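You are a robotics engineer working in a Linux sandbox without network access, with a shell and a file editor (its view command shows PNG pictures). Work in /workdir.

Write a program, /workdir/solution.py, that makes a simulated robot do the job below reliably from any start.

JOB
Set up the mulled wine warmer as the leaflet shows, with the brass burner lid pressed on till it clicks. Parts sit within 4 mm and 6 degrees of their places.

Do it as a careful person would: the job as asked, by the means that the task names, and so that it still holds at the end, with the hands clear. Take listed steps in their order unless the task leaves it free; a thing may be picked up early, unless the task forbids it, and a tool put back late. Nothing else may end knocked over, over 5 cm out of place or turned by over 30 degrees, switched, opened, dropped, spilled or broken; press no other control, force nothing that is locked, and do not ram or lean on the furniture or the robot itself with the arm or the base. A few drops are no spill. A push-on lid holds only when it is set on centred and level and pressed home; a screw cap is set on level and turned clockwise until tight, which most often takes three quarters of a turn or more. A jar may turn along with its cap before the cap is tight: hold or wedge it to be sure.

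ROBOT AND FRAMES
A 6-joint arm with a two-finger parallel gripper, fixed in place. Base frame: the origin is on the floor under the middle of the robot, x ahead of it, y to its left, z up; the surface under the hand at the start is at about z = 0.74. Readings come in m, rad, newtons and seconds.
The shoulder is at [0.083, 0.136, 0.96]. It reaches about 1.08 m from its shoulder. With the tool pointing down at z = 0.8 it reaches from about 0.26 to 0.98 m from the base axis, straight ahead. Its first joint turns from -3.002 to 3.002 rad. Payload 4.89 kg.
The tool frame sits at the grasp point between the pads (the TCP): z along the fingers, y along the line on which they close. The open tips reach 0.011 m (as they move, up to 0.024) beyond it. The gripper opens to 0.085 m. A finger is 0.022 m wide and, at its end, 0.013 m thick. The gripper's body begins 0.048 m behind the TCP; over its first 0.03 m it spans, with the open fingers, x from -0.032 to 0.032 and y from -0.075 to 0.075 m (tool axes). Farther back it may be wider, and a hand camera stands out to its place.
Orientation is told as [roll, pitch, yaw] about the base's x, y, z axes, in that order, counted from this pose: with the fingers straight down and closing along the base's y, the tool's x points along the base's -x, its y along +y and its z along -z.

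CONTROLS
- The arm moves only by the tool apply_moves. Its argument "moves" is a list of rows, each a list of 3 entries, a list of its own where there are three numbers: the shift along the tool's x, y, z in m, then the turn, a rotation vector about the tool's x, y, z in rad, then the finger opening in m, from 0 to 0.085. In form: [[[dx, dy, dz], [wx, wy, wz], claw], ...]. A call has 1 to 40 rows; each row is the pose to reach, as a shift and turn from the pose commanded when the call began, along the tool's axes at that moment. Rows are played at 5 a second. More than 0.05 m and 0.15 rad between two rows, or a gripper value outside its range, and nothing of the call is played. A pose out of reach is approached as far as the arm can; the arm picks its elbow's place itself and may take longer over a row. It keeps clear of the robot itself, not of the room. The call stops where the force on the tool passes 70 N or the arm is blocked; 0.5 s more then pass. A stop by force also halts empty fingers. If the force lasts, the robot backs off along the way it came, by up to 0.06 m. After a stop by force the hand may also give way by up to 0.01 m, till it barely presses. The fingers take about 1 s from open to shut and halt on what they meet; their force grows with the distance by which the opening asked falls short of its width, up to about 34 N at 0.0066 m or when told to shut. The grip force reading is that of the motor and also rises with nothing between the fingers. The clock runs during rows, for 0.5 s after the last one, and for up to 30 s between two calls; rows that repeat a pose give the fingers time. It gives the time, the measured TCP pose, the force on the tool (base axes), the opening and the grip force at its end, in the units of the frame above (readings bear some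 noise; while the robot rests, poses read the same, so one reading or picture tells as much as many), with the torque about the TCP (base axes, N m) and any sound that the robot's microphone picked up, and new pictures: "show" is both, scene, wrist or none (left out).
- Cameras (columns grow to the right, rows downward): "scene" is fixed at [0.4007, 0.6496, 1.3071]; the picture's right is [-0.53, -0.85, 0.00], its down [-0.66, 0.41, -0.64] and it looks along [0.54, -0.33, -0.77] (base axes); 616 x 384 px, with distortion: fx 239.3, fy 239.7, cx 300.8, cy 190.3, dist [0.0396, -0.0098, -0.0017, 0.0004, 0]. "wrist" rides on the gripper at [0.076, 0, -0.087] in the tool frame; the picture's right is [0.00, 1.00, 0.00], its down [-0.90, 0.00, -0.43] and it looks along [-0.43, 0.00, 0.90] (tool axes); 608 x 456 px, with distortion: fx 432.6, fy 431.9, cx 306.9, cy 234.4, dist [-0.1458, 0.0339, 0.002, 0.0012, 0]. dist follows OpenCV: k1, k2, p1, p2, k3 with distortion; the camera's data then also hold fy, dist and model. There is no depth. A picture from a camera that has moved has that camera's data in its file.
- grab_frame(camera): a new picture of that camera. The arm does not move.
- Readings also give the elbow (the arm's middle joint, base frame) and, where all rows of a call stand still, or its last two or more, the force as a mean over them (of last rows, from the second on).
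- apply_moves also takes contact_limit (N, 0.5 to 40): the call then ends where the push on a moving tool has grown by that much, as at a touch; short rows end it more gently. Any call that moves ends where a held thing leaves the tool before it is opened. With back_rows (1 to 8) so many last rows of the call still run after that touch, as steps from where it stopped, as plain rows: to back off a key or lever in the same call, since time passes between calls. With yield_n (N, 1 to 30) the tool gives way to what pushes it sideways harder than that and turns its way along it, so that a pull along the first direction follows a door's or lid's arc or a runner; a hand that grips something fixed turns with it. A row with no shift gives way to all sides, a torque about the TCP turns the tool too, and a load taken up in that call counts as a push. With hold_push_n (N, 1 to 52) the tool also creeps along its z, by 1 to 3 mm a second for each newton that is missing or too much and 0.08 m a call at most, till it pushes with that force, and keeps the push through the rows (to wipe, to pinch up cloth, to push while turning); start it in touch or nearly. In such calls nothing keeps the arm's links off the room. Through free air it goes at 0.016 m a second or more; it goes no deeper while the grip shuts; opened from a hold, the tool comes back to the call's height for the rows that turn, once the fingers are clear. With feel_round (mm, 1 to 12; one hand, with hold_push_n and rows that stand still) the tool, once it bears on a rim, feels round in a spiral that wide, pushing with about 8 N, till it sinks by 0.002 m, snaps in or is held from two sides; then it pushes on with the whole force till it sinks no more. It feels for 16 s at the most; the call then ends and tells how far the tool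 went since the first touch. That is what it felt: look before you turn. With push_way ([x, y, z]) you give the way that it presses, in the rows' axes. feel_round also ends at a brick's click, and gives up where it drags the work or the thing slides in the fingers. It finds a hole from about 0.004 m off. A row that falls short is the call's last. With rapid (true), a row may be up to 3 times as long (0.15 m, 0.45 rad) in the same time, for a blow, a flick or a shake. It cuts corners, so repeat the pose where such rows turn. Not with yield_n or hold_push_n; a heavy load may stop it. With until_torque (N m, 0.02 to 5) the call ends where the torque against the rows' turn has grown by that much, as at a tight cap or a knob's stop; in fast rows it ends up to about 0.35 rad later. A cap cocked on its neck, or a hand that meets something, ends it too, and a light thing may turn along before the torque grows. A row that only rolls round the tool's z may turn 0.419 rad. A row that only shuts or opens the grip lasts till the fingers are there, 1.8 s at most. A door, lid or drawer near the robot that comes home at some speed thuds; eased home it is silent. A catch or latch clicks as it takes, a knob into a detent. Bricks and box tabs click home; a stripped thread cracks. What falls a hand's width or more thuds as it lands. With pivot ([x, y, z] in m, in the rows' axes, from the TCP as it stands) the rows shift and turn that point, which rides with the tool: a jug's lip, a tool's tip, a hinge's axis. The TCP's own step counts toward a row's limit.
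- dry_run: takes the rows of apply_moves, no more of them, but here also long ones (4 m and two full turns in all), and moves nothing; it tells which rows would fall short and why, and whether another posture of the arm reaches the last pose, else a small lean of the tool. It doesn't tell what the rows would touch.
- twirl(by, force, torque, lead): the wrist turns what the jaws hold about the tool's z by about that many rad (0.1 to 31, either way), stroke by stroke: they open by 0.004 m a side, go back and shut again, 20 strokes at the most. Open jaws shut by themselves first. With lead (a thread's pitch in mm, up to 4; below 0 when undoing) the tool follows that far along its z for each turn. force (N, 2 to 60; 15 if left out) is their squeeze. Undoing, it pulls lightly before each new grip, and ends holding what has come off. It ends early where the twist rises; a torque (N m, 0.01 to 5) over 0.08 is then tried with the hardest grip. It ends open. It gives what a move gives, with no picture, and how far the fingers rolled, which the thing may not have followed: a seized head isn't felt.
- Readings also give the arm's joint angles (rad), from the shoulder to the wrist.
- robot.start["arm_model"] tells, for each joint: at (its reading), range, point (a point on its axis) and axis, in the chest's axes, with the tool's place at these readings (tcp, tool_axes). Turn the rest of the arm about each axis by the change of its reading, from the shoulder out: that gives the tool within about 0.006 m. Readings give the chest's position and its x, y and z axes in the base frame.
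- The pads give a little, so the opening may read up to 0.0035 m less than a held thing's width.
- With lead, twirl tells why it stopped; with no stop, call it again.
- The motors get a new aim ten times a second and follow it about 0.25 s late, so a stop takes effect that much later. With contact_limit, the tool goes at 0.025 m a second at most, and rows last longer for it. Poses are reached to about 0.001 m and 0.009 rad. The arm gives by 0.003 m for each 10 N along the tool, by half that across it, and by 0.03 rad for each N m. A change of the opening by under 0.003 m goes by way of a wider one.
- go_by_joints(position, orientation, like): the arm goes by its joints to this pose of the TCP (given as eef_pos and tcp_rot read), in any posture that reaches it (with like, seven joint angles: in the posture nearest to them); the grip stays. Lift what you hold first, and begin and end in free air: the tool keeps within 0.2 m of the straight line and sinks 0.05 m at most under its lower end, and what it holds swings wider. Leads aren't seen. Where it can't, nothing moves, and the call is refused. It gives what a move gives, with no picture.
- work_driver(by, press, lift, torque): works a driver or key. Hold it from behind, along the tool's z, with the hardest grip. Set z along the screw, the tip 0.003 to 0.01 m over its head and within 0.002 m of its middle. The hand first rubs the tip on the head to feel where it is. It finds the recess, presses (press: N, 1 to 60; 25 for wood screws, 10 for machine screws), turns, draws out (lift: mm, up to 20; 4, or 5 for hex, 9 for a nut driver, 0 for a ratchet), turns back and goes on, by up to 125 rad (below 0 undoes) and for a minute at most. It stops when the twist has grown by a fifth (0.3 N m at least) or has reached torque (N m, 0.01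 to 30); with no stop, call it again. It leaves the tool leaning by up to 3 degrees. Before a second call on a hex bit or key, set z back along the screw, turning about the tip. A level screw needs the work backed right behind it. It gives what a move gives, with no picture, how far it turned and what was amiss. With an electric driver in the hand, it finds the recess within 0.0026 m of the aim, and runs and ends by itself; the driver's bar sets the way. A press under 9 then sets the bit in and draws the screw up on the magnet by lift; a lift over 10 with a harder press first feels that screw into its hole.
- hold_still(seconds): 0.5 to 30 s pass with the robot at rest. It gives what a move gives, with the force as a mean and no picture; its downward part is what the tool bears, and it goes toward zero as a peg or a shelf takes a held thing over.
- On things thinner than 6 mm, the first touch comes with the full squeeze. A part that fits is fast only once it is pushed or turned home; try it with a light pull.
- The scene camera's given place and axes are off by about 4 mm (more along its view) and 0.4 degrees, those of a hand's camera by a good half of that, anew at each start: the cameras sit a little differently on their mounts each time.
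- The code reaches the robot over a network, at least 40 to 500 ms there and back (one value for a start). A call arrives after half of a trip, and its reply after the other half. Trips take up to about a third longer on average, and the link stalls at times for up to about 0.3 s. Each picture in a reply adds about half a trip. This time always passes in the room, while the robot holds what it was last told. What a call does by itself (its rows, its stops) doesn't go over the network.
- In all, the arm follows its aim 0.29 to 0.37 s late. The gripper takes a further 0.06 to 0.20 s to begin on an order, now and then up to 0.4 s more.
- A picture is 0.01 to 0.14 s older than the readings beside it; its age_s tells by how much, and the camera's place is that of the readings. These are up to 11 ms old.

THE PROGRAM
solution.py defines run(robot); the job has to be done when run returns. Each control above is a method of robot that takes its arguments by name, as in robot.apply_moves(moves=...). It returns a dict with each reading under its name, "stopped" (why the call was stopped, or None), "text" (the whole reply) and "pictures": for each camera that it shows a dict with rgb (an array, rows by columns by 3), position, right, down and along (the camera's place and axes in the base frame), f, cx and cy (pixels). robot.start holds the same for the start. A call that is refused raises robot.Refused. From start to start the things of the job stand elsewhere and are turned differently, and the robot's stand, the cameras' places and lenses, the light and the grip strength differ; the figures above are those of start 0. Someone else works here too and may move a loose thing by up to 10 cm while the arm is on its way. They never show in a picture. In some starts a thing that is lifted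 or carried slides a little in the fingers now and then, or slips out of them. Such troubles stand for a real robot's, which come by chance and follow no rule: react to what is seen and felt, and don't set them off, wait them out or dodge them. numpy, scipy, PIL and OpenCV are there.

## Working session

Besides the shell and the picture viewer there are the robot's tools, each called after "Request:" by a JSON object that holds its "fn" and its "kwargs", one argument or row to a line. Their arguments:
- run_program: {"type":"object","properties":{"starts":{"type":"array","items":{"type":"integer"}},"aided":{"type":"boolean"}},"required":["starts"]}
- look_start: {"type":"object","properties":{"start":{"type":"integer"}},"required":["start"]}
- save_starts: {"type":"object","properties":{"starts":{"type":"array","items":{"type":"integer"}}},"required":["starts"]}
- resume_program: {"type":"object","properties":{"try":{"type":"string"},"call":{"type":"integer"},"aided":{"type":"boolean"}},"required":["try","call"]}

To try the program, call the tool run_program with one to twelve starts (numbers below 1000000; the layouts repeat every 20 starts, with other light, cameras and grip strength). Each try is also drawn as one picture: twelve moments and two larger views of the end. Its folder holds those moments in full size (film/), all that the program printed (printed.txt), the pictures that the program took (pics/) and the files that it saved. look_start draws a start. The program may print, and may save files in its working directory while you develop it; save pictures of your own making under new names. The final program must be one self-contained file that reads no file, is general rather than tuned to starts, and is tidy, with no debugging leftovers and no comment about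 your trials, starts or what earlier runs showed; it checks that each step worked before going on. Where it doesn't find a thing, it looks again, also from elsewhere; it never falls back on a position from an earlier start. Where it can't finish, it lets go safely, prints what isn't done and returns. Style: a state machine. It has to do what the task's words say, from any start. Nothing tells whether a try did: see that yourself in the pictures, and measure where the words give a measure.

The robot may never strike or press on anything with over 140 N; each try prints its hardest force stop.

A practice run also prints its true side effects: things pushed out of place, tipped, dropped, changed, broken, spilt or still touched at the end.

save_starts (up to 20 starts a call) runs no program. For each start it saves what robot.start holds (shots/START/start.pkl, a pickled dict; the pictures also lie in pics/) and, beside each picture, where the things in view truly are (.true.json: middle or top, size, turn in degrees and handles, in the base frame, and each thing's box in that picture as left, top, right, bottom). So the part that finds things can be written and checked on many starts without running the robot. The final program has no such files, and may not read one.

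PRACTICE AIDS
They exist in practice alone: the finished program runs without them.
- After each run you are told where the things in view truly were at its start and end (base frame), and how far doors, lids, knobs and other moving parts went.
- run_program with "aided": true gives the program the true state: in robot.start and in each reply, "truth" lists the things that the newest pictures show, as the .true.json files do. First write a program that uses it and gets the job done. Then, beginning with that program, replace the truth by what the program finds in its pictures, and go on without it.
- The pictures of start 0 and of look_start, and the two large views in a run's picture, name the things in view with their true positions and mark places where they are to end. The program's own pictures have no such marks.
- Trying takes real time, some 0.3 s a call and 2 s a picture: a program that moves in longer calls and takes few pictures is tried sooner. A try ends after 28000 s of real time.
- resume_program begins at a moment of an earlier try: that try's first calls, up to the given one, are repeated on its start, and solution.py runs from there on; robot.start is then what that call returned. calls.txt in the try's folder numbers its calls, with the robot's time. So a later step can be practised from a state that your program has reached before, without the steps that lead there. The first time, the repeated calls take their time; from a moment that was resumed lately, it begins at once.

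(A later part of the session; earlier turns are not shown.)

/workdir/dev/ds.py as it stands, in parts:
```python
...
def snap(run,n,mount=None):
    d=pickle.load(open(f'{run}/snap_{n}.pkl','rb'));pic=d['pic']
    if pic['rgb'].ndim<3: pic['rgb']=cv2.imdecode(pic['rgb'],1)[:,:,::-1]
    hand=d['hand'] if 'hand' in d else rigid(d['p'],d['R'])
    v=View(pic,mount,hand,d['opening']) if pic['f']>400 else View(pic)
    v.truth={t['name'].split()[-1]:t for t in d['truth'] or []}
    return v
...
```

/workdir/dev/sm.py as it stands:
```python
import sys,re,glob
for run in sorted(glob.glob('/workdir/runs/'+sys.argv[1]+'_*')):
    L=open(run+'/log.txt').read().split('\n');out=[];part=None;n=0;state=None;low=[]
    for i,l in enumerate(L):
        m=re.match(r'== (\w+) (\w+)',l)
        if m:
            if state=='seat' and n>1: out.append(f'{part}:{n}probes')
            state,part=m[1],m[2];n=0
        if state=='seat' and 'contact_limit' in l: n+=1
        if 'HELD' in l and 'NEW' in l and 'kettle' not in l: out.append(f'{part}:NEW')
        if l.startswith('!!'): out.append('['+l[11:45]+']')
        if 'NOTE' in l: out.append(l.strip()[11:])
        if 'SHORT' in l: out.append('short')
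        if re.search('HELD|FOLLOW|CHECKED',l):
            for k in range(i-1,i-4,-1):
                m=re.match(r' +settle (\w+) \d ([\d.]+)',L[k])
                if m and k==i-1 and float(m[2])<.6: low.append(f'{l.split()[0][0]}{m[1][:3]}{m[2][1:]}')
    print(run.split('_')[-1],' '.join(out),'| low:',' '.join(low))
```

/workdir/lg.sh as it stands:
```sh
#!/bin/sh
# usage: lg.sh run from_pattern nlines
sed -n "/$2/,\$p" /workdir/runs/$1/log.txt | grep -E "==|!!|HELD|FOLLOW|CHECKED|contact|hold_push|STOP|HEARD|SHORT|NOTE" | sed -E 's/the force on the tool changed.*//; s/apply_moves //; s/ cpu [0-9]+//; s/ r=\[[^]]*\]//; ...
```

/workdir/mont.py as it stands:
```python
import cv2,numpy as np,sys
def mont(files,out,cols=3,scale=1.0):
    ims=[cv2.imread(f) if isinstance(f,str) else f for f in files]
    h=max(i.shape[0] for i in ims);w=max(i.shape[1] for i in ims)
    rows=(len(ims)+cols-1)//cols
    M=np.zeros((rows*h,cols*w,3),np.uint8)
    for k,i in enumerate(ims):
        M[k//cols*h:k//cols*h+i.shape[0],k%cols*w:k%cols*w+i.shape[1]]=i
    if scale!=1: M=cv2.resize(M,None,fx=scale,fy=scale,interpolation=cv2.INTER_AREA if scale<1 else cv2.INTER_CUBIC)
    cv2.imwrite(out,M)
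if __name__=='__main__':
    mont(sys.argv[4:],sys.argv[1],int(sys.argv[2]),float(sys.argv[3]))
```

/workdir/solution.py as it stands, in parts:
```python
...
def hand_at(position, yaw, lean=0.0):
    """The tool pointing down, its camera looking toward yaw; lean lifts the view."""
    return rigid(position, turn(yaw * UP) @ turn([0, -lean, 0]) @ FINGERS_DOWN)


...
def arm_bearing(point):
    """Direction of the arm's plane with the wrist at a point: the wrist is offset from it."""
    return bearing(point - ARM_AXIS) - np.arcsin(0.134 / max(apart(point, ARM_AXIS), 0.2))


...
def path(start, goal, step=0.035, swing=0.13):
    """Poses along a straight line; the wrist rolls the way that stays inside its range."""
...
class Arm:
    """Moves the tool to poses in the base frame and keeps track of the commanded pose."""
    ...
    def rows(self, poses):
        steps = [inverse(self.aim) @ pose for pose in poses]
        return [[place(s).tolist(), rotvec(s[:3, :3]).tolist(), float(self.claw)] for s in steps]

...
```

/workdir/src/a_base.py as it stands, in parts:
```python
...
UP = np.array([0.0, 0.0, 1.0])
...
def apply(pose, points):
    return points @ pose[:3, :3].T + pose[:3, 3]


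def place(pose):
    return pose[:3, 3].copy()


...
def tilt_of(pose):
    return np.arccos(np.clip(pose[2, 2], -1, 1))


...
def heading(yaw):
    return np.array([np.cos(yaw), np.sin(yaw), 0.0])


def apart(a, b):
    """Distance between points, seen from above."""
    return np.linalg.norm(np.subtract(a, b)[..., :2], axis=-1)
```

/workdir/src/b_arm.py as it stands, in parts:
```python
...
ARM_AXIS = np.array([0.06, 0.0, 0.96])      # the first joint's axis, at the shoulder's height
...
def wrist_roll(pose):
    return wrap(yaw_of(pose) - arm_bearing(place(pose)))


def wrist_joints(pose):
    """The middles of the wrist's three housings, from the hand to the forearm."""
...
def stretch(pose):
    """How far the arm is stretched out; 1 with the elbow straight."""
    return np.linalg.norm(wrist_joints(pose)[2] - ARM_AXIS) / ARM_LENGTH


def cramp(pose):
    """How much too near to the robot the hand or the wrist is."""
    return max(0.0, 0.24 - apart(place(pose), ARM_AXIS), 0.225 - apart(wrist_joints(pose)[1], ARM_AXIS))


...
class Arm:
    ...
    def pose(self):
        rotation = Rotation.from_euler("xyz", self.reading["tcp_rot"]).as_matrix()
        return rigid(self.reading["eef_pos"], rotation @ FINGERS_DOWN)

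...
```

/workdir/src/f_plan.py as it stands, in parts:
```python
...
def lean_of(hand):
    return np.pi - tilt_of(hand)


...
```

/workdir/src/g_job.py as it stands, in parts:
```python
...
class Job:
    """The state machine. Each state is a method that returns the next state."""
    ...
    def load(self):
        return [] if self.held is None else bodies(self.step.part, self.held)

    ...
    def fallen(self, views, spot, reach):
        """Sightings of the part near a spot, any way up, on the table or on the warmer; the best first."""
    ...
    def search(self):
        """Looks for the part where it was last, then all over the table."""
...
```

```bash
cd /workdir && grep -h "SHORT" runs/020_start0/log.txt | head -3 | cut -c1-420; grep -h -B3 "SHORT" runs/020_start4/log.txt | head -8 | cut -c1-420; grep -n "NOTE" runs/020_start3/log.txt | head; grep -l "dry_run" *.py dev/*.py src_v*/*; grep -h "meet the robot" runs/0[01]*/log.txt | cut -c1-300 | head
```

```text
   #203 apply_moves n=16  t=657.7 p=[0.3615, 0.2066, 1.0585] r=[-0.002, 0.707, 2.546] F=[0.4, 0.9, -0.3] op=0.0855 g=0.0   SHORT arm can: row 8 (row 8: the arm would meet the robot's body; short by 0.019 m and 0.105 rad) joints allow a turn about the tool's z of: [5.061, -1.047] chest position: [-0.0003, -0.0002, 0.9601] chest axes: [[1.0, 0.0001, 0.0], [-0.0001, 1.0, 0.0], [0.0, 0.0, 1
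   #204 apply_moves n=6 {'contact_limit': 15} t=658.6 p=[0.3614, 0.2065, 1.0588] r=[-0.002, 0.707, 2.546] F=[0.4, 1.4, 0.4] op=0.0855 g=0.1   SHORT arm can: row 1 (row 1: the arm would meet the robot's body; short by 0.012 m and 0.0 rad) joints allow a turn about the tool's z of: [5.061, -1.047] chest position: [-0.0003, -0.0002, 0.9601] chest axes: [[1.0, 0.0, 0.0], [0.0, 1.0, 0.0], [0.0, 0.0, 1.0]]
   #205 apply_moves n=9  t=661.8 p=[0.3614, 0.2065, 1.0588] r=[-0.002, 0.705, 2.547] F=[-0.1, -0.8, 0.1] op=0.0855 g=0.0   SHORT arm can: row 1 (row 1: the arm would meet the robot's body; short by 0.022 m and 0.105 rad) joints allow a turn about the tool's z of: [5.061, -1.047] chest position: [-0.0003, -0.0002, 0.9601] chest axes: [[1.0, 0.0, 0.0], [0.0, 1.0, 0.0], [0.0, 0.0, 1.0]]
      settle basket 1 0.27 [270.8  44.4 798.3] yaw -1.1 tilt 180.0
      settle basket 1 0.31 [ 225.3 -143.4  798.3] yaw 3.1 tilt 180.0
      settle basket 1 0.31 [ 225.2 -143.4  798.3] yaw 3.3 tilt 180.0
   #187 apply_moves n=20  t=729.7 p=[0.0815, -0.4035, 1.1591] r=[-0.005, 0.0, 1.436] F=[0.4, 0.0, 0.1] op=0.0846 g=0.0   SHORT m can: row 12 (row 12: the arm would meet the robot's body; short by 0.014 m and 0.035 rad) joints allow a turn about the tool's z of: [0.0, -5.934] chest position: [-0.0002, -0.0, 0.9599] chest axes: [[1.0, 0.0, 0.0001], [0.0, 1.0, 0.0001], [-0.0001, -0.0001,
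!! TROUBLE The arm didn't get where it was sent
== back_off basket call 187 cpu 398
   #188 apply_moves n=6 {'contact_limit': 15} t=730.7 p=[0.082, -0.4033, 1.1677] r=[-0.004, 0.0, 1.438] F=[0.4, -1.1, -0.1] op=0.0846 g=0.0   SHORT arm can: row 1 (row 1: the arm would meet the robot's body; short by 0.004 m and 0.0 rad) joints allow a turn about the tool's z of: [0.0, -5.934] chest position: [-0.0001, 0.0001, 0.9599] chest axes: [[1.0, 0.0, 0.0], [0.0, 1.0, 0.0], [0.0, 0.0, 1.0]]
--
390:   NOTE moved iron warmer stand [0.78, -0.106, 0.825] [0.793, -0.077, 0.825] 0
391:   NOTE moved fuel cup [0.78, -0.106, 0.767] [0.792, -0.077, 0.767] 0
392:   NOTE moved copper kettle [0.781, -0.106, 0.857] [0.792, -0.077, 0.857] 0
393:   NOTE moved brass burner lid [0.78, -0.106, 0.789] [0.792, -0.077, 0.789] 0
ex5.py
out of reach, approached as far as the arm can: row 2 (row 2: the arm would meet the robot's body; short by 0.026 m and 0.017 rad)
out of reach, approached as far as the arm can: row 1 (row 1: the arm would meet the robot's body; short by 0.005 m and 0.0 rad)
out of reach, approached as far as the arm can: row 1 (row 1: the arm would meet the robot's body; short by 0.031 m and 0.035 rad)
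out of reach, approached as far as the arm can: row 1 (row 1: the arm would meet the robot's body; short by 0.03 m and 0.035 rad)
out of reach, approached as far as the arm can: row 1 (row 1: the arm would meet the robot's body; short by 0.03 m and 0.035 rad)
out of reach, approached as far as the arm can: row 1 (row 1: the arm would meet the robot's body; short by 0.03 m and 0.035 rad)
   #13 apply_moves n=6  t=28.6 p=[0.2667, -0.5367, 1.1601] r=[0.002, -0.34, -0.551] F=[0.3, -0.1, 0.7] op=0.0852   SHORT arm can: row 4 (row 4: the arm would meet the robot's body; short by 0.0 m and 0.087 rad) joints allow a turn about the tool's z of: [0.349, -5.585] chest position: [0.0, 0.0, 0.9
   #15 apply_moves n=8  t=30.3 p=[0.2667, -0.5367, 1.1602] r=[0.003, -0.34, -0.551] F=[-0.2, -0.3, 0.0] op=0.0852   SHORT arm can: row 1 (row 1: the arm would meet the robot's body; short by 0.0 m and 0.122 rad) joints allow a turn about the tool's z of: [0.349, -5.585] chest position: [0.0, 0.0, 0.
   #17 apply_moves n=8  t=32.0 p=[0.2667, -0.5366, 1.1602] r=[0.003, -0.34, -0.551] F=[-0.4, -0.1, -0.8] op=0.0852   SHORT arm can: row 1 (row 1: the arm would meet the robot's body; short by 0.0 m and 0.122 rad) joints allow a turn about the tool's z of: [0.349, -5.585] chest position: [0.0, 0.0, 0
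   #19 apply_moves n=8  t=33.7 p=[0.2667, -0.5366, 1.1602] r=[0.003, -0.34, -0.551] F=[-0.5, 0.2, 0.2] op=0.0852   SHORT arm can: row 1 (row 1: the arm would meet the robot's body; short by 0.0 m and 0.122 rad) joints allow a turn about the tool's z of: [0.349, -5.585] chest position: [0.0, 0.0, 0.9
```

```bash
cd /workdir && cat ex5.py; python3 - <<'E'
import pickle
d=pickle.load(open('shots/0/start.pkl','rb'))
print(d.keys()); print(d['arm_model']); print(d['text'][:1500])
E
ls runs | head -40
```

```text
def run(robot):
    p=np.array(robot.start['eef_pos']);R=rot_of(robot.start['tcp_rot'])
    def mv(d,w=(0,0,0),n=1,hold=0,**kw):
        nonlocal p,R
        d=np.array(d,float);w=np.array(w,float)
        rows=[[list(d*k/n),list(w*k/n),.085] for k in range(1,n+1)];rows+=[rows[-1]]*hold
        o=robot.apply_moves(moves=rows,**kw)
        p=p+R@d;R=R@Rot.from_rotvec(w).as_matrix()
        print(o['time'],d*1e3,w,n,hold,kw,'err',((np.array(o['eef_pos'])-p)*1e3).round(1),(Rot.from_matrix(rot_of(o['tcp_rot'])@R.T).as_rotvec()*1e3).round(0))
    mv([0,0,0])
    for i in range(5): mv([0,0,.01])
    mv([0,0,0]);mv([0,0,0],hold=5)
    for i in range(4): mv([0,0,-.002])
    for i in range(4): mv([0.0005,0,0])
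    for i in range(4): mv([0.0002,0,0])
    for i in range(3): mv([0.00005,0,0])
    for i in range(3): mv([0.0,0,0],[0,.002,0])
    for i in range(3): mv([0.0,0,0],[0,.0003,0])
    for i in range(3): mv([0.0,0,0],[0,0,.1])
    for i in range(3): mv([0,0,.01],n=3,contact_limit=5)
    mv([0,0,0],hold=2)
    mv([0.2,0,0],n=5);mv([0,0,0]);mv([-0.2,0,0],n=5,hold=2);mv([0,0,0])
    print(robot.dry_run(moves=[[[-.6,0,.2],[0,0,0],.05]]))
    print(robot.dry_run(moves=[[[-.1,0,.2],[0,0,0],.05]]))
dict_keys(['stopped', 'text', 'time', 'eef_pos', 'tcp_rot', 'ft_force', 'ft_torque', 'opening', 'grip_force', 'joint angles', 'elbow', 'chest position', 'chest axes', 'pictures', 'arm_model'])
{'at': [-0.1679, -0.03072, 0.0, 1.8504, 1.81933, 1.57097, -0.16773], 'range': [[-2.96706, 2.96706], [-1.65806, 1.95477], [0.0, 0.0], [0.03491, 2.86234], [-1.15192, 4.76475], [-2.96706, 2.96706], [-3.05433, 3.05433]], 'point': [[0.06, 0.0, 0.0], [0.0831, 0.1361, 0.0], [0.0831, 0.1361, 0.0], [0.0483, 0.0091, 0.4248], [0.4229, -0.0544, 0.3282], [0.4441, 0.0708, 0.3282], [0.5426, 0.0541, 0.2282]], 'axis': [[0.0, 0.0, 1.0], [0.1671, 0.9859, 0.0], [0.0, 0.0, 0.0], [0.1671, 0.9859, 0.0], [-0.1671, -0.9859, 0.0], [-0.9859, 0.1671, 0.0003], [-0.0004, -0.0001, -1.0]], 'slides': [False, False, False, False, False, False, False], 'tcp': [0.5426, 0.0541, 0.0861], 'tool_axes': [[-1.0, 0.0002, 0.0004], [0.0002, 1.0, -0.0001], [-0.0004, -0.0001, -1.0]]}
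time: 0.0
eef_pos: [0.5426, 0.054, 1.0461]
tcp_rot: [0.0, 0.0, 0.0]
ft_force: [-0.1, 0.0, 0.3]
ft_torque: [0.0, 0.01, -0.03]
opening: 0.0852
grip_force: 0.2
joint angles: [-0.168, -0.031, 0.0, 1.85, 1.819, 1.571, -0.168]
elbow: [0.0478, 0.0111, 1.3835]
chest position: [0.0001, 0.0, 0.9599]
chest axes: [[1.0, 0.0, 0.0], [0.0, 1.0, 0.0], [0.0, 0.0, 1.0]]
003_start0
004_start0
005_start0
006_start12
007_start12
008_start20
008_start21
008_start22
008_start23
008_start24
008_start25
008_start26
008_start27
008_start28
008_start29
009_start30
009_start31
009_start32
009_start33
009_start34
009_start35
009_start36
009_start37
009_start38
009_start39
011_start0
011_start12
011_start13
011_start14
012_start0
012_start12
012_start13
012_start14
012_start25
013_start13
014_start25
015_start0
015_start13
015_start25
016_start0
```

```bash
cd /workdir && grep -h -a "dry\|Dry\|reach" runs/00[3-7]_*/printed.txt | cut -c1-900 | head -8; ls runs/020_start4 | head -5; tail -5 runs/020_start4/calls.txt | cut -c1-300
```

```text
{'stopped': None, 'text': 'would fall short: row 1 (row 1: joint 3 at its end (1 is at the shoulder); short by 0.093 m and 0.0 rad; no clear posture reaches the last pose from here)', 'would fall short': 'row 1 (row 1: joint 3 at its end (1 is at the shoulder); short by 0.093 m and 0.0 rad; no clear posture reaches the last pose from here)', 'pictures': {}}
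{'stopped': None, 'text': 'every row is in reach', 'every row is in reach': '', 'pictures': {}}
calls.txt
film
film.png
log.txt
pics
386 2352.2 s grab_frame
387 2353.5 s apply_moves
388 2354.4 s apply_moves
389 2355.4 s apply_moves
390 2356.3 s apply_moves
```

```bash
cd /workdir; for s in 0 1 3 4; do echo "--- $s"; grep -E "^==" runs/020_start$s/log.txt | awk '{printf "%s:%s:%s:%s ", $2,$3,$5,$7}' | cut -c1-700; echo; done; python3 dev/sm.py 020 | cut -c1-500; ./lg.sh 020_start3 "== carry kettle" 40
```

```text
--- 0
get_ready:cup:0:1 survey:cup:0:1 approach:cup:53:52 search:cup:53:52 approach:cup:59:71 approach:cup:63:73 approach:cup:65:73 grasp:cup:69:74 carry:cup:74:75 seat:cup:76:78 check:cup:83:79 approach:lid:87:79 grasp:lid:91:80 carry:lid:97:81 seat:lid:99:84 press:lid:105:84 check:lid:109:84 approach:kettle:113:85 grasp:kettle:117:86 carry:kettle:126:87 seat:kettle:128:90 check:kettle:138:90 approach:basket:142:91 grasp:basket:146:95 carry:basket:153:96 seat:basket:155:105 check:basket:164:106 search:basket:170:107 approach:basket:174:159 search:basket:174:160 approach:basket:178:219 search:basket:178:220 approach:basket:182:268 search:basket:184:270 approach:basket:188:329 search:basket:188:330

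--- 1
get_ready:cup:0:1 survey:cup:0:1 approach:cup:15:40 grasp:cup:19:41 carry:cup:28:42 seat:cup:30:47 check:cup:50:49 approach:lid:54:49 grasp:lid:58:50 carry:lid:65:51 seat:lid:67:53 press:lid:77:54 check:lid:81:54 approach:kettle:85:54 grasp:kettle:89:56 carry:kettle:95:56 seat:kettle:97:58 check:kettle:105:58 approach:basket:109:59 grasp:basket:113:59 carry:basket:121:60 seat:basket:123:63 put_down:basket:181:68 back_off:basket:182:68 carry:basket:183:68 relocate:basket:185:70 relocate:basket:191:75 relocate:basket:197:82 relocate:basket:203:87 relocate:basket:209:94 relocate:basket:215:101 relocate:basket:221:108 relocate:basket:227:114 relocate:basket:233:120 relocate:basket:239:125 give_u

--- 3
get_ready:cup:0:1 survey:cup:0:1 approach:cup:17:45 approach:cup:21:47 grasp:cup:25:48 carry:cup:30:49 seat:cup:32:52 check:cup:38:53 approach:lid:42:53 grasp:lid:46:54 carry:lid:52:55 seat:lid:54:57 press:lid:60:58 check:lid:65:58 approach:kettle:69:58 grasp:kettle:73:59 carry:kettle:80:60 recover:kettle:81:61 search:kettle:83:61 approach:kettle:87:67 grasp:kettle:91:68 carry:kettle:100:69 seat:kettle:102:71 check:kettle:108:71 approach:basket:112:71 grasp:basket:116:72 carry:basket:125:73 seat:basket:127:75 recover:basket:128:76 search:basket:130:76 approach:basket:134:128 grasp:basket:138:132 put_down:basket:146:133 search:basket:157:135 approach:basket:161:185 grasp:basket:165:187 carry:

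--- 4
get_ready:cup:0:1 survey:cup:0:1 approach:cup:15:34 grasp:cup:19:35 carry:cup:28:36 seat:cup:30:41 check:cup:45:42 approach:lid:49:42 grasp:lid:53:44 carry:lid:62:44 seat:lid:64:49 press:lid:74:50 check:lid:78:50 approach:kettle:82:51 grasp:kettle:86:52 carry:kettle:95:52 seat:kettle:97:55 check:kettle:107:56 approach:basket:111:56 grasp:basket:115:57 carry:basket:124:58 seat:basket:126:61 recover:basket:127:61 search:basket:129:61 approach:basket:133:114 search:basket:133:114 approach:basket:137:167 search:basket:137:168 approach:basket:141:229 search:basket:141:230 back_off:basket:187:398 approach:basket:188:398 search:basket:188:398 back_off:basket:220:534 approach:basket:221:534 search:b

start0 [The cup has moved] [The cup has moved] iron warmer stand [0.527, 0.148, 0.825] [0.456, 0.166, 0.825] 0 fuel cup [0.527, 0.15, 0.767] [0.456, 0.167, 0.767] 0 copper kettle [0.527, 0.148, 0.857] [0.441, 0.164, 0.865] 23 brass burner lid [0.527, 0.15, 0.789] [0.456, 0.167, 0.789] 0 basket:NEW copper kettle [0.441, 0.164, 0.865] [0.455, 0.167, 0.857] 0 [The basket isn't seen in its place] [There is no room to grasp the bask] [There is no room to grasp the bask] [The basket isn't where it was
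start1 cup:3probes copper kettle [0.674, 0.203, 0.857] [0.675, 0.207, 0.857] 0 [The basket didn't go into its seat] basket:7probes [The arm didn't get where it was se] iron warmer stand [0.675, 0.207, 0.825] [0.649, 0.038, 0.825] 0 fuel cup [0.673, 0.207, 0.767] [0.649, 0.038, 0.767] 0 copper kettle [0.674, 0.206, 0.857] [0.651, 0.039, 0.858] 0 sugar cradle [0.73, 0.01, 0.748] [0.738, -0.108, 0.748] 0 brass burner lid [0.673, 0.207, 0.789] [0.649, 0.038, 0.789] 0 [The kettle isn't where it was] 
start3 [The cup has moved] [The kettle slipped out of the fing] [The basket slipped out of the fing] iron warmer stand [0.78, -0.106, 0.825] [0.793, -0.077, 0.825] 0 fuel cup [0.78, -0.106, 0.767] [0.792, -0.077, 0.767] 0 copper kettle [0.781, -0.106, 0.857] [0.792, -0.077, 0.857] 0 brass burner lid [0.78, -0.106, 0.789] [0.792, -0.077, 0.789] 0 [The basket was set down for a new ] [The kettle isn't where it was] [The kettle wasn't found] [The kettle wasn't found] [The kettle wasn't found] [The 
start4 cup:2probes [The basket slipped out of the fing] [There is no room to grasp the bask] [There is no room to grasp the bask] [There is no room to grasp the bask] short [The arm didn't get where it was se] short short [The arm didn't get where it was se] short short [The arm didn't get where it was se] short short [The arm didn't get where it was se] short [The arm didn't get where it was se] short short [The arm didn't get where it was se] short short [The arm didn't get where it was se] sh
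== carry kettle call 80
 #81 n=7 t=183.4 p=[0.8071, -0.2454, 0.936] F=[0.3, 0.2, 0.2] op=0 g=33.3 STOP stopped in row 7: the held thing left the tool; the commanded pose is now the measured one 
!! TROUBLE The kettle slipped out of the fingers
== recover kettle call 81
== search kettle call 83
== approach kettle call 87
 FOLLOW kettle True [ 837.5 -233. 740. ] yaw 15.2 tilt 0 TRUE [0.837, -0.233] foot 0.74 yaw -165 tilt 0
 FOLLOW kettle True [ 837.6 -233.1 740. ] yaw 15.2 tilt 0 TRUE [0.837, -0.233] foot 0.74 yaw -165 tilt 0
== grasp kettle call 91
 #92 n=14 {'contact_limit': 5} t=210.8 p=[0.809, -0.2838, 0.8136] F=[-0.8, 0.0, 0.6] op=0.0292 g=0.1 
 HELD kettle NEW [ 0. 58.1 75.7] world [ 836.7 -234.1 783.1] yaw 15.5 tilt 0.5 TRUE [0.836, -0.235] foot 0.783 yaw -165 tilt 1
== carry kettle call 100
 HELD kettle NEW [ 0.1 56.7 75. ] world [ 740. -227.1 950.9] yaw 22.8 tilt 0.5 TRUE [0.74, -0.227] foot 0.95 yaw -157 tilt 1
== seat kettle call 102
 HELD kettle NEW [ 0.2 56.9 75. ] world [ 781.1 -104.9 844.7] yaw 23.5 tilt 0.5 TRUE [0.781, -0.106] foot 0.843 yaw -156 tilt 1
 #108 n=30 {'contact_limit': 6.0} t=236.6 p=[0.7598, -0.1593, 0.8868] F=[0.8, -0.8, -1.9] op=0.005 g=39.2 STOP stopped in row 29: 
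== check kettle call 108
 CHECKED kettle [ 781.3 -105.6 813. ] yaw 23.4 tilt 0 TRUE [0.781, -0.106] foot 0.813 yaw -157 tilt 0
== approach basket call 112
 FOLLOW basket True [ 419.8 -519.8 740. ] yaw -2.6 tilt 0 TRUE [0.42, -0.52] foot 0.74 yaw -175 tilt 0
 FOLLOW basket True [ 420. -519.9 740. ] yaw -0.1 tilt 0 TRUE [0.42, -0.52] foot 0.74 yaw -175 tilt 0
== grasp basket call 116
 #117 n=15 {'contact_limit': 5} t=254.2 p=[0.4198, -0.5186, 0.8025] F=[0.1, -1.2, 0.5] op=0.0638 g=0.1 
 HELD basket same [-0.4 -0.1 64.3] world [ 420.1 -519.6 784.8] yaw -61.5 tilt 0 TRUE [0.42, -0.519] foot 0.785 yaw -176 tilt 0
== carry basket call 125
 HELD basket same [-0.4 -0.1 64.3] world [ 701.2 -224.8 886.9] yaw -22.1 tilt 0.4 TRUE [0.701, -0.225] foot 0.887 yaw -136 tilt 0
== seat basket call 127
 #128 n=8 t=271.8 p=[0.7792, -0.1071, 0.9489] F=[-1.4, 0.6, 1.6] op=0.0372 g=0.1 STOP stopped in row 8: the held thing left the tool; the commanded pose is now the measured one 
!! TROUBLE The basket slipped out of the fingers
== recover basket call 128
== search basket call 130
 NOTE moved iron warmer stand [0.78, -0.106, 0.825] [0.793, -0.077, 0.825] 0
 NOTE moved fuel cup [0.78, -0.106, 0.767] [0.792, -0.077, 0.767] 0
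 NOTE moved copper kettle [0.781, -0.106, 0.857] [0.792, -0.077, 0.857] 0
 NOTE moved brass burner lid [0.78, -0.106, 0.789] [0.792, -0.077, 0.789] 0
== approach basket call 134
 FOLLOW basket True [ 788.8 -215.3 741.3] yaw 6.1 tilt 0.8 TRUE [0.789, -0.214] foot 0.74 yaw -76 tilt 0
 FOLLOW basket True [ 788.8 -215.2 741.2] yaw 2.1 tilt 0.6 TRUE [0.789, -0.214] foot 0.74 yaw -76 tilt 0
== grasp basket call 138
 #139 n=15 {'contact_limit': 5} t=321.4 p=[0.7885, -0.2204, 0.8073] F=[0.2, 0.2, -0.6] op=0.0643 g=0 
```

```bash
cd /workdir && for s in 1 4; do sed -n '/== carry cup/,/== approach lid/p' runs/020_start$s/log.txt | grep -E "settle stand|HELD|contact|CHECK|==" | sed -E 's/the force on the tool changed.*//; s/apply_moves //; s/ r=\[[^]]*\]//' | cut -c1-170; grep mount runs/020_start$s/log.txt | cut -c1-150; done; python3 dev/sm.py 017 | cut -c1-200;  python3 dev/sm.py 018 | cut -c1-200
```

```text
== carry cup call 28 cpu 42
   HELD cup same [-0.1 -0.1 33.6] world [673.2 162.5 779.7] yaw 42.2 tilt 0.1  TRUE [0.673, 0.162] foot 0.78 yaw -102.0 tilt 0
      settle stand 1 0.91 [674.8 204.7 740. ] yaw 4.8 tilt 0.0
== seat cup call 30 cpu 47
   HELD cup same [-0.1 -0.1 33.6] world [675.3 203.3 764.8] yaw 42.2 tilt 0.1  TRUE [0.675, 0.203] foot 0.765 yaw -102.0 tilt 0
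   #38 n=16 {'contact_limit': 3.5} t=97.3 p=[0.6737, 0.2058, 0.7907] F=[0.9, -0.6, 0.6] op=0.0473 g=39.4 STOP stopped in row 7: 
   HELD cup same [-0.1 -0.1 33.6] world [672.9 206.7 761. ] yaw 42.2 tilt 0.1  TRUE [0.673, 0.207] foot 0.761 yaw -102.0 tilt 0
   #45 n=16 {'contact_limit': 3.5} t=105.8 p=[0.6755, 0.2054, 0.7905] F=[-1.2, -0.5, 0.4] op=0.0473 g=39.6 STOP stopped in row 7: 
   HELD cup same [-0.1 -0.1 33.6] world [675.5 205.5 761.2] yaw 42.4 tilt 0.0  TRUE [0.675, 0.206] foot 0.761 yaw -102.0 tilt 0
   #50 n=16 {'contact_limit': 3.5} t=113.1 p=[0.6736, 0.2041, 0.7838] F=[0.4, -0.1, -0.5] op=0.0473 g=38.9 STOP stopped in row 12: 
== check cup call 50 cpu 49
   CHECKED cup [673.7 204.4 750. ] yaw 41.4 tilt 0.0  TRUE [0.674, 0.204] foot 0.75 yaw -102.0 tilt 0
== approach lid call 54 cpu 49
   mount [-3.  -1.4 -0.6 -5.5  2.   0. ] {'stand': '[674.9 204.6 740. ] yaw 4.8 tilt 0.0', 'leaflet': '[839.6 -45.8 740. ] yaw -86.8 tilt 0.0', 'kettl
== carry cup call 28 cpu 36
   HELD cup same [-0.2 -0.1 34.9] world [ 531.6 -437.   781.9] yaw -14.3 tilt 0.2  TRUE [0.532, -0.437] foot 0.782 yaw -43.0 tilt 0
      settle stand 1 0.99 [ 531.5 -438.5  740. ] yaw 30.6 tilt 0.0
== seat cup call 30 cpu 41
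   HELD cup same [-0.2 -0.1 34.9] world [ 532.  -439.7  765.3] yaw -14.3 tilt 0.2  TRUE [0.532, -0.44] foot 0.765 yaw -43.0 tilt 0
   #37 n=16 {'contact_limit': 3.5} t=93.2 p=[0.5315, -0.4379, 0.7918] F=[0.1, -0.5, 0.1] op=0.0474 g=28.0 STOP stopped in row 6: 
   HELD cup same [-0.2 -0.1 34.9] world [ 532.  -437.4  761.2] yaw -14.3 tilt 0.2  TRUE [0.532, -0.438] foot 0.761 yaw -43.0 tilt 0
   #45 n=16 {'contact_limit': 3.5} t=103.6 p=[0.5322, -0.4392, 0.7852] F=[-0.1, 0.7, -0.5] op=0.0474 g=28.1 STOP stopped in row 11: 
== check cup call 45 cpu 42
   CHECKED cup [ 532.6 -438.7  750. ] yaw -14.6 tilt 0.0  TRUE [0.533, -0.439] foot 0.75 yaw -43.0 tilt 0
== approach lid call 49 cpu 42
   mount [ 0.1 -2.2 -0.3 -1.8  0.6 -2.1] {'stand': '[ 531.8 -438.5  740. ] yaw 30.6 tilt 0.0', 'leaflet': '[ 599.1 -640.5  740. ] yaw -146.1 tilt 0.0'
start0 [The basket isn't between the finge] [The basket has moved] | low: 
start1 cradle:2probes | low: 
start2 [The cup isn't between the fingers] cup:NEW [The kettle slipped out of the fing] [The kettle slipped out of the fing] basket:NEW [The cradle slipped out of the fing] | low: Hcup.37 Hcup.50 Hcup
start25  | low: 
start3 cradle:NEW | low: 
start4 cup:4probes | low: 
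start6  | low: 
start7 cup:5probes kettle:2probes | low: Hcup.43 Hcup.46 Hcup.47 Hcup.54
start10  | low: 
start11 cup:NEW | low: Hcup.48 Hcup.56 Hcup.43 Hbas.45 Hbas.44
start12  | low: 
start14 [The cup slipped out of the fingers] [The lid needs a better hold] [The cradle slipped out of the fing] [The loaf slipped out of the finger] | low: Hbas.32
start15 [The cup slipped out of the fingers] [The cup wasn't found] [The cup wasn't found] [The cup wasn't found] [The cup wasn't found] [The cup wasn't found] [The cup wasn't found] [The cup wasn't f
start16 [The basket slipped out of the fing] [The basket wasn't found] [The basket wasn't found] [The basket wasn't found] [The basket wasn't found] [The basket wasn't found] [The basket wasn't found]
start17  | low: 
start18  | low: 
start19 [The cup isn't between the fingers] [The cup isn't between the fingers] [The cup slipped out of the fingers] [The cup wasn't found] [The cup wasn't found] [The cup wasn't found] [The cup wasn'
start5 [The cup isn't between the fingers] [The cup has moved] | low: Hket.55
start8 [The kettle has moved] | low: 
start9  | low: Hbas.37 Hbas.37
```

```bash
cd /workdir && cat src/a_*.py src/b_*.py > solution.py && cat >> solution.py <<'E'
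import pickle
def run(robot):
    arm = Arm(robot); rng = np.random.default_rng(1); out = []
    for i in range(700):
        d, b = rng.uniform(0.2, 0.5) if i % 5 else rng.uniform(0.6, 0.95), rng.uniform(-1.3, 0.9)
        p = np.array([0.06 + d * np.cos(b), d * np.sin(b), rng.uniform(0.77, 1.2)])
        goal = hand_at(p, arm_bearing(p) + rng.uniform(-2.7, 2.7), rng.uniform(-1.2, 1.2) * rng.choice([0.2, 1, 1]))
        poses = path(arm.aim, goal, 0.025, 0.09)[:40]
        o = robot.dry_run(moves=arm.rows(poses))
        out.append((np.array(poses), o.get('would fall short')))
    pickle.dump(out, open('dry.pkl', 'wb'))
E
```

```text
(no output)
```

Request:
{"fn": "run_program", "kwargs": {
  "starts": [0],
  "aided": true
}}

```text
start 0: the program ran to its end; ended at 50 s after 700 calls; force stops 0; side effects: none; picture: runs/021_start0/film.png
truly, at the start (base frame, m): iron warmer stand middle [0.527, 0.148, 0.825], turned 91.0 degrees; fuel cup middle [0.633, -0.074, 0.757], turned 119.0 degrees; copper kettle middle [0.571, 0.544, 0.784], turned 140.0 degrees; spice basket middle [0.543, 0.0, 0.769], turned 68.0 degrees; sugar cradle middle [0.69, -0.226, 0.748], turned -43.0 degrees; sugar loaf middle [0.713, 0.119, 0.791], turned -86.0 degrees; brass burner lid middle [0.399, 0.03, 0.751], turned 148.0 degrees
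truly, at the end (base frame, m): iron warmer stand middle [0.527, 0.148, 0.825], turned 91.0 degrees; fuel cup middle [0.633, -0.074, 0.757], turned 119.0 degrees; copper kettle middle [0.571, 0.544, 0.784], turned 140.0 degrees; spice basket middle [0.543, 0.0, 0.769], turned 68.0 degrees; sugar cradle middle [0.69, -0.226, 0.748], turned -43.0 degrees; sugar loaf middle [0.713, 0.119, 0.791], turned -86.0 degrees; brass burner lid middle [0.399, 0.03, 0.751], turned 148.0 degrees
```

```bash
cd /workdir && cat > dev/k1.py <<'E'
from ds import *
import re,collections
D=pickle.load(open('/workdir/runs/021_start0/dry.pkl','rb'))
why=collections.Counter();bad=[];good=[]
for poses,t in D:
    if t:
        m=re.search(r'\(row (\d+): ([^;]*);',t);k=int(m[1])-1;why[m[2]]+=1
        bad.append((m[2],poses[k]));good+=list(poses[:k][-6:])
    else: good+=list(poses[-3:])
print(why)
def arm_points(pose):
    last,mid,w1=wrist_joints(pose)
    b=arm_bearing(last);f=heading(b);left=heading(b+np.pi/2)
    v=w1-ARM_AXIS;r,z=v@f,v[2];L=np.hypot(r,z);a,c=.425,.392
    th=np.arctan2(z,r)+np.arccos(np.clip((a*a+L*L-c*c)/(2*a*L),-1,1))
    el=ARM_AXIS+a*(np.cos(th)*f+np.sin(th)*UP)
    return last,mid,w1,el,left,L
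def seg(p,a,b):
    t=np.clip((p-a)@(b-a)/((b-a)@(b-a)),0,1);return np.linalg.norm(p-a-t*(b-a))
def feats(pose):
    last,mid,w1,el,left,L=arm_points(pose)
    up=(ARM_AXIS+.138*left,el+.138*left);fa=(el+.007*left,w1)
    cam=apply(pose,np.array([.076,0,-.1]));tip=place(pose);g=apply(pose,np.array([0,0,-.12]))
    return dict(cramp=cramp(pose),L=L,st=stretch(pose),roll=abs(wrist_roll(pose)),mid_up=seg(mid,*up),last_up=seg(last,*up),g_up=seg(g,*up),cam_up=seg(cam,*up),tip_up=seg(tip,*up),cam_fa=seg(cam,*fa),last_fa=seg(last,*fa),g_fa=seg(g,*fa),tip_ax=apart(tip,ARM_AXIS),last_ax=apart(last,ARM_AXIS),mid_ax=apart(mid,ARM_AXIS),w1_ax=apart(w1,ARM_AXIS),side=abs(left@pose[:3,2]),lean=lean_of(pose),z=tip[2])
GF=[feats(p) for p in good]
print('good min',{k:round(min(f[k] for f in GF),3) for k in GF[0]})
print('good max',{k:round(max(f[k] for f in GF),3) for k in ('cramp','st','roll','side')})
n=0
for w,p in bad:
    f=feats(p)
    if f['cramp']==0 and f['st']<.985 and f['roll']<2.7:
        n+=1
        if n<45: print(w[:22],' '.join(f'{k}={v:.2f}' for k,v in f.items() if k not in('cramp','st')))
print(n,len(bad))
E
cd dev; python3 k1.py
```

```text
Counter({"the arm would meet the robot's body": 62, 'joint 6 at its end (1 is at the shoulder)': 35, 'joint 3 at its end (1 is at the shoulder)': 29, "the arm can't take that pose from this posture": 1})
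good min {'cramp': 0.0, 'L': np.float64(0.153), 'st': np.float64(0.188), 'roll': np.float64(0.002), 'mid_up': np.float64(0.141), 'last_up': np.float64(0.178), 'g_up': np.float64(0.153), 'cam_up': np.float64(0.107), 'tip_up': np.float64(0.128), 'cam_fa': np.float64(0.064), 'last_fa': np.float64(0.131), 'g_fa': np.float64(0.115), 'tip_ax': np.float64(0.201), 'last_ax': np.float64(0.143), 'mid_ax': np.float64(0.097), 'w1_ax': np.float64(0.028), 'side': np.float64(0.0), 'lean': np.float64(0.0), 'z': np.float64(0.771)}
good max {'cramp': np.float64(0.128), 'st': np.float64(1.005), 'roll': np.float64(2.692), 'side': np.float64(0.918)}
joint 6 at its end (1  L=0.56 roll=2.48 mid_up=0.39 last_up=0.49 g_up=0.45 cam_up=0.51 tip_up=0.43 cam_fa=0.25 last_fa=0.16 g_fa=0.18 tip_ax=0.45 last_ax=0.58 mid_ax=0.49 w1_ax=0.47 side=0.27 lean=0.59 z=1.01
joint 6 at its end (1  L=0.56 roll=2.57 mid_up=0.39 last_up=0.49 g_up=0.47 cam_up=0.53 tip_up=0.44 cam_fa=0.26 last_fa=0.16 g_fa=0.19 tip_ax=0.47 last_ax=0.56 mid_ax=0.47 w1_ax=0.45 side=0.19 lean=0.42 z=1.02
joint 6 at its end (1  L=0.32 roll=2.07 mid_up=0.28 last_up=0.38 g_up=0.35 cam_up=0.39 tip_up=0.34 cam_fa=0.28 last_fa=0.16 g_fa=0.21 tip_ax=0.38 last_ax=0.35 mid_ax=0.26 w1_ax=0.23 side=0.15 lean=0.16 z=0.96
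joint 6 at its end (1  L=0.76 roll=1.90 mid_up=0.39 last_up=0.48 g_up=0.46 cam_up=0.49 tip_up=0.46 cam_fa=0.23 last_fa=0.16 g_fa=0.16 tip_ax=0.67 last_ax=0.76 mid_ax=0.67 w1_ax=0.65 side=0.53 lean=0.66 z=1.12
the arm would meet the L=0.39 roll=2.15 mid_up=0.33 last_up=0.43 g_up=0.40 cam_up=0.44 tip_up=0.38 cam_fa=0.14 last_fa=0.16 g_fa=0.16 tip_ax=0.33 last_ax=0.33 mid_ax=0.25 w1_ax=0.21 side=0.54 lean=0.58 z=1.10
the arm would meet the L=0.36 roll=2.08 mid_up=0.31 last_up=0.38 g_up=0.35 cam_up=0.38 tip_up=0.34 cam_fa=0.08 last_fa=0.16 g_fa=0.13 tip_ax=0.26 last_ax=0.33 mid_ax=0.25 w1_ax=0.21 side=0.79 lean=0.95 z=1.08
joint 6 at its end (1  L=0.38 roll=2.49 mid_up=0.32 last_up=0.42 g_up=0.44 cam_up=0.50 tip_up=0.45 cam_fa=0.27 last_fa=0.16 g_fa=0.20 tip_ax=0.46 last_ax=0.47 mid_ax=0.38 w1_ax=0.35 side=0.04 lean=0.06 z=0.84
joint 6 at its end (1  L=0.29 roll=2.30 mid_up=0.26 last_up=0.35 g_up=0.29 cam_up=0.34 tip_up=0.27 cam_fa=0.26 last_fa=0.16 g_fa=0.19 tip_ax=0.28 last_ax=0.34 mid_ax=0.25 w1_ax=0.22 side=0.17 lean=0.28 z=0.90
joint 6 at its end (1  L=0.50 roll=1.65 mid_up=0.38 last_up=0.47 g_up=0.42 cam_up=0.43 tip_up=0.38 cam_fa=0.26 last_fa=0.16 g_fa=0.19 tip_ax=0.34 last_ax=0.35 mid_ax=0.26 w1_ax=0.22 side=0.11 lean=0.12 z=1.16
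joint 6 at its end (1  L=0.27 roll=1.76 mid_up=0.25 last_up=0.35 g_up=0.34 cam_up=0.35 tip_up=0.35 cam_fa=0.28 last_fa=0.16 g_fa=0.22 tip_ax=0.39 last_ax=0.36 mid_ax=0.27 w1_ax=0.23 side=0.30 lean=0.30 z=0.87
joint 6 at its end (1  L=0.30 roll=2.19 mid_up=0.26 last_up=0.35 g_up=0.29 cam_up=0.33 tip_up=0.26 cam_fa=0.25 last_fa=0.16 g_fa=0.18 tip_ax=0.24 last_ax=0.36 mid_ax=0.28 w1_ax=0.24 side=0.29 lean=0.52 z=0.88
joint 6 at its end (1  L=0.40 roll=1.95 mid_up=0.34 last_up=0.42 g_up=0.37 cam_up=0.40 tip_up=0.33 cam_fa=0.23 last_fa=0.16 g_fa=0.16 tip_ax=0.30 last_ax=0.46 mid_ax=0.39 w1_ax=0.37 side=0.54 lean=0.93 z=0.90
joint 6 at its end (1  L=0.57 roll=1.80 mid_up=0.39 last_up=0.49 g_up=0.52 cam_up=0.50 tip_up=0.56 cam_fa=0.30 last_fa=0.16 g_fa=0.26 tip_ax=0.71 last_ax=0.65 mid_ax=0.56 w1_ax=0.54 side=0.89 lean=1.10 z=1.00
the arm would meet the L=0.31 roll=1.37 mid_up=0.28 last_up=0.35 g_up=0.32 cam_up=0.32 tip_up=0.33 cam_fa=0.29 last_fa=0.16 g_fa=0.26 tip_ax=0.43 last_ax=0.37 mid_ax=0.29 w1_ax=0.26 side=0.82 lean=1.08 z=0.96
joint 6 at its end (1  L=0.38 roll=1.94 mid_up=0.32 last_up=0.41 g_up=0.37 cam_up=0.39 tip_up=0.33 cam_fa=0.28 last_fa=0.16 g_fa=0.20 tip_ax=0.35 last_ax=0.35 mid_ax=0.26 w1_ax=0.22 side=0.03 lean=0.03 z=1.03
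joint 6 at its end (1  L=0.37 roll=2.00 mid_up=0.31 last_up=0.40 g_up=0.34 cam_up=0.36 tip_up=0.29 cam_fa=0.27 last_fa=0.16 g_fa=0.20 tip_ax=0.30 last_ax=0.31 mid_ax=0.23 w1_ax=0.18 side=0.07 lean=0.08 z=1.03
the arm would meet the L=0.32 roll=0.71 mid_up=0.28 last_up=0.35 g_up=0.27 cam_up=0.22 tip_up=0.21 cam_fa=0.23 last_fa=0.16 g_fa=0.22 tip_ax=0.28 last_ax=0.32 mid_ax=0.24 w1_ax=0.20 side=0.19 lean=0.40 z=0.95
joint 6 at its end (1  L=0.38 roll=2.11 mid_up=0.32 last_up=0.40 g_up=0.34 cam_up=0.37 tip_up=0.29 cam_fa=0.24 last_fa=0.16 g_fa=0.17 tip_ax=0.26 last_ax=0.44 mid_ax=0.37 w1_ax=0.35 side=0.44 lean=0.90 z=0.89
the arm would meet the L=0.37 roll=2.25 mid_up=0.31 last_up=0.36 g_up=0.27 cam_up=0.28 tip_up=0.19 cam_fa=0.27 last_fa=0.16 g_fa=0.23 tip_ax=0.27 last_ax=0.35 mid_ax=0.29 w1_ax=0.26 side=0.35 lean=0.85 z=0.99
joint 6 at its end (1  L=0.48 roll=1.90 mid_up=0.37 last_up=0.47 g_up=0.45 cam_up=0.48 tip_up=0.44 cam_fa=0.28 last_fa=0.16 g_fa=0.21 tip_ax=0.45 last_ax=0.43 mid_ax=0.34 w1_ax=0.31 side=0.14 lean=0.14 z=1.09
the arm would meet the L=0.21 roll=1.35 mid_up=0.19 last_up=0.28 g_up=0.24 cam_up=0.20 tip_up=0.25 cam_fa=0.26 last_fa=0.16 g_fa=0.24 tip_ax=0.30 last_ax=0.31 mid_ax=0.24 w1_ax=0.20 side=0.52 lean=0.87 z=0.79
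joint 6 at its end (1  L=0.42 roll=1.79 mid_up=0.35 last_up=0.42 g_up=0.39 cam_up=0.40 tip_up=0.40 cam_fa=0.29 last_fa=0.16 g_fa=0.26 tip_ax=0.47 last_ax=0.41 mid_ax=0.33 w1_ax=0.30 side=0.87 lean=1.14 z=1.10
joint 6 at its end (1  L=0.30 roll=2.00 mid_up=0.26 last_up=0.36 g_up=0.32 cam_up=0.36 tip_up=0.32 cam_fa=0.25 last_fa=0.16 g_fa=0.17 tip_ax=0.29 last_ax=0.38 mid_ax=0.30 w1_ax=0.27 side=0.35 lean=0.50 z=0.85
joint 6 at its end (1  L=0.23 roll=2.44 mid_up=0.21 last_up=0.30 g_up=0.34 cam_up=0.39 tip_up=0.40 cam_fa=0.31 last_fa=0.16 g_fa=0.25 tip_ax=0.48 last_ax=0.30 mid_ax=0.23 w1_ax=0.19 side=0.76 lean=0.98 z=1.01
joint 6 at its end (1  L=0.41 roll=2.27 mid_up=0.34 last_up=0.41 g_up=0.34 cam_up=0.37 tip_up=0.28 cam_fa=0.24 last_fa=0.16 g_fa=0.17 tip_ax=0.26 last_ax=0.45 mid_ax=0.38 w1_ax=0.36 side=0.38 lean=0.91 z=0.94
joint 6 at its end (1  L=0.38 roll=2.22 mid_up=0.32 last_up=0.39 g_up=0.47 cam_up=0.48 tip_up=0.55 cam_fa=0.31 last_fa=0.16 g_fa=0.25 tip_ax=0.61 last_ax=0.49 mid_ax=0.40 w1_ax=0.38 side=0.67 lean=0.80 z=0.88
joint 6 at its end (1  L=0.35 roll=2.25 mid_up=0.30 last_up=0.39 g_up=0.33 cam_up=0.37 tip_up=0.29 cam_fa=0.27 last_fa=0.16 g_fa=0.19 tip_ax=0.30 last_ax=0.35 mid_ax=0.26 w1_ax=0.22 side=0.14 lean=0.21 z=0.98
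joint 6 at its end (1  L=0.45 roll=1.67 mid_up=0.36 last_up=0.46 g_up=0.46 cam_up=0.48 tip_up=0.46 cam_fa=0.24 last_fa=0.16 g_fa=0.17 tip_ax=0.45 last_ax=0.51 mid_ax=0.41 w1_ax=0.39 side=0.44 lean=0.49 z=0.95
28 127
```

```bash
cd /workdir/dev && cat g2.py t8.py && cat > pr1.py <<'E'
from ds import *
import cProfile,pstats,os
run='/workdir/runs/020_start0'
fs=sorted(glob.glob(run+'/snap_17*.pkl'));print(fs)
d=pickle.load(open(fs[1],'rb'));V=[snap(run,f[-7:-4],d['mount']) for f in fs[1:3]]
j=Job.__new__(Job);j.poses=d['poses'];j.built=d['built'];j.poses.pop('basket',None)
cProfile.run("r=j.fallen(V,place(j.poses['stand']),.16)",'/tmp/p')
pstats.Stats('/tmp/p').sort_stats('tottime').print_stats(12)
for f in r[:5]: print(f.score,place(f.pose),tilt_of(f.pose))
E
python3 pr1.py | cut -c1-150
```

```text
exec(open('/workdir/dev/ds.py').read())
def test(run,name,first,count):
    run='/workdir/runs/'+run;fs=[f[-7:-4] for f in sorted(glob.glob(run+'/snap_*.pkl')) if int(f[-7:-4])>=first][:count]
    for n in fs:
        d=pickle.load(open(f'{run}/snap_{n}.pkl','rb'));v=snap(run,n,d['mount']);t=v.truth.get(name)
        j=Job.__new__(Job);j.poses=d['poses'];j.poses.pop(name,None);sh=SHAPES[name];line=f'{run[-11:]} {n} {name} {"in view" if t else "-"}';t0=time.process_time()
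        for tilt in (0.,*sh.tipped):
            S=list(sightings_in([v],sh,j.free_for(name),tilt));hit=[s for s in S if t and apart(apply(s.pose,UP*t['size'][2]/2),t['centre'])<.012]
            line+=f" | {np.degrees(tilt):.0f}: true {max([s.score for s in hit],default=0):.2f} false {max([s.score for s in S if not any(s is h for h in hit)],default=0):.2f}"
            if hit and tilt: b=max(hit,key=lambda s:s.score);line+=f" err {apart(apply(b.pose,UP*t['size'][2]/2),t['centre'])*1e3:.1f} yaw {np.degrees(yaw_of(b.pose)):.0f}"
        print(line,f'{time.process_time()-t0:.0f}s',flush=True)
if __name__=='__main__':
    for a in sys.argv[1:]: r,n,f,c=a.split(':');test(r,n,int(f),int(c))
exec(open('/workdir/dev/ds.py').read())
import types
class Stop(Exception): pass
def mkjob(d):
    j=Job.__new__(Job);j.poses=dict(d['poses']);j.built=list(d['built']);j.held=d['held'];j.failed=[];j.mount=d['mount']
    j.arm=types.SimpleNamespace(aim=d['hand'],pose=d['hand'],opening=d['opening'],claw=0.0);return j
def area(run):
    for f in sorted(glob.glob(run+'/snap_*.pkl')):
        d=pickle.load(open(f,'rb'))
        if len(d['poses'])==8: return cv2.convexHull(np.float32([place(p)[:2] for p in d['poses'].values()]))
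if __name__=='__main__':
  for run in sorted(glob.glob('/workdir/runs/'+sys.argv[1])):
    A=area(run);done=set();line=run[-2:];t0=time.process_time()
    for f in sorted(glob.glob(run+'/snap_*.pkl')):
        d=pickle.load(open(f,'rb'))
        if d['held'] is None or len(d['built']) in done: continue
        done.add(len(d['built']));j=mkjob(d);j.area=A;v=snap(run,f[-7:-4],d['mount']);j.past_load=v.from_hand().past(j.load());j.arm.aim=shifted(j.arm.aim,-.02*UP)
        try: j.target=j.choose_turn()
        except Trouble: line+=' none';continue
        def lf(goal):
            global line
            over=j.placing_hand(j.step.entry+.02);r=j.route(j.arm.aim,goal);r2=j.route(goal,over);z=lambda R:max((p@j.held)[2,3] for p in R)-TABLE
            b=j.step.base;w=copy(j.past_load);w.stated=goal@w.stated;px=trace(w,SHAPES[b],j.poses[b])[1];s=w.index(px)[2]
            line+=f" {j.step.part[:3]} z{z(r)*100:.0f}/{z(r2)*100:.0f} d{apart(place(goal),place(over))*100:.0f} n{s.sum()}";raise Stop
        j.look_from=lf
        try: j.look_past_load(j.step.base)
        except Stop: pass
    print(line,f'{time.process_time()-t0:.0f}s',flush=True)
['/workdir/runs/020_start0/snap_170.pkl', '/workdir/runs/020_start0/snap_172.pkl', '/workdir/runs/020_start0/snap_174.pkl', '/workdir/runs/020_start0/
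Mon Dec 21 17:32:32 2026    /tmp/p

         6484879 function calls (6484876 primitive calls) in 61.848 seconds

   Ordered by: internal time
   List reduced from 280 to 12 due to restriction <12>

   ncalls  tottime  percall  cumtime  percall filename:lineno(function)
    36939    7.793    0.000   18.262    0.000 d_vision:48(project)
   189525    6.432    0.000    6.432    0.000 a_base:66(apply)
   249587    4.848    0.000    4.848    0.000 {method 'reduce' of 'numpy.ufunc' objects}
     6568    4.218    0.001   20.973    0.003 d_vision:159(trace)
    76393    3.507    0.000   13.298    0.000 d_vision:43(flat)
    19189    3.203    0.000    8.138    0.000 d_vision:78(index)
     5529    3.107    0.001   51.637    0.009 d_vision:213(scan)
   127062    2.384    0.000    2.384    0.000 {Rodrigues}
     2050    2.146    0.001    2.146    0.001 {built-in method numpy.ascontiguousarray}
     5529    2.146    0.000   18.507    0.003 d_vision:205(paint_scores)


0.6586732864379883 [0.55168617 0.14836119 0.7599933 ] 1.5639308556134994
0.631274938583374 [0.551545   0.14825648 0.76175598] 1.6133842287158093
0.5970797538757324 [0.4540398  0.16926425 0.7954569 ] 3.0971250215103447
0.5915171504020691 [0.44850745 0.16848932 0.7983    ] 3.141592653589793
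0.5798131227493286 [0.45283616 0.16900382 0.81032931] 3.0496902698493846
```

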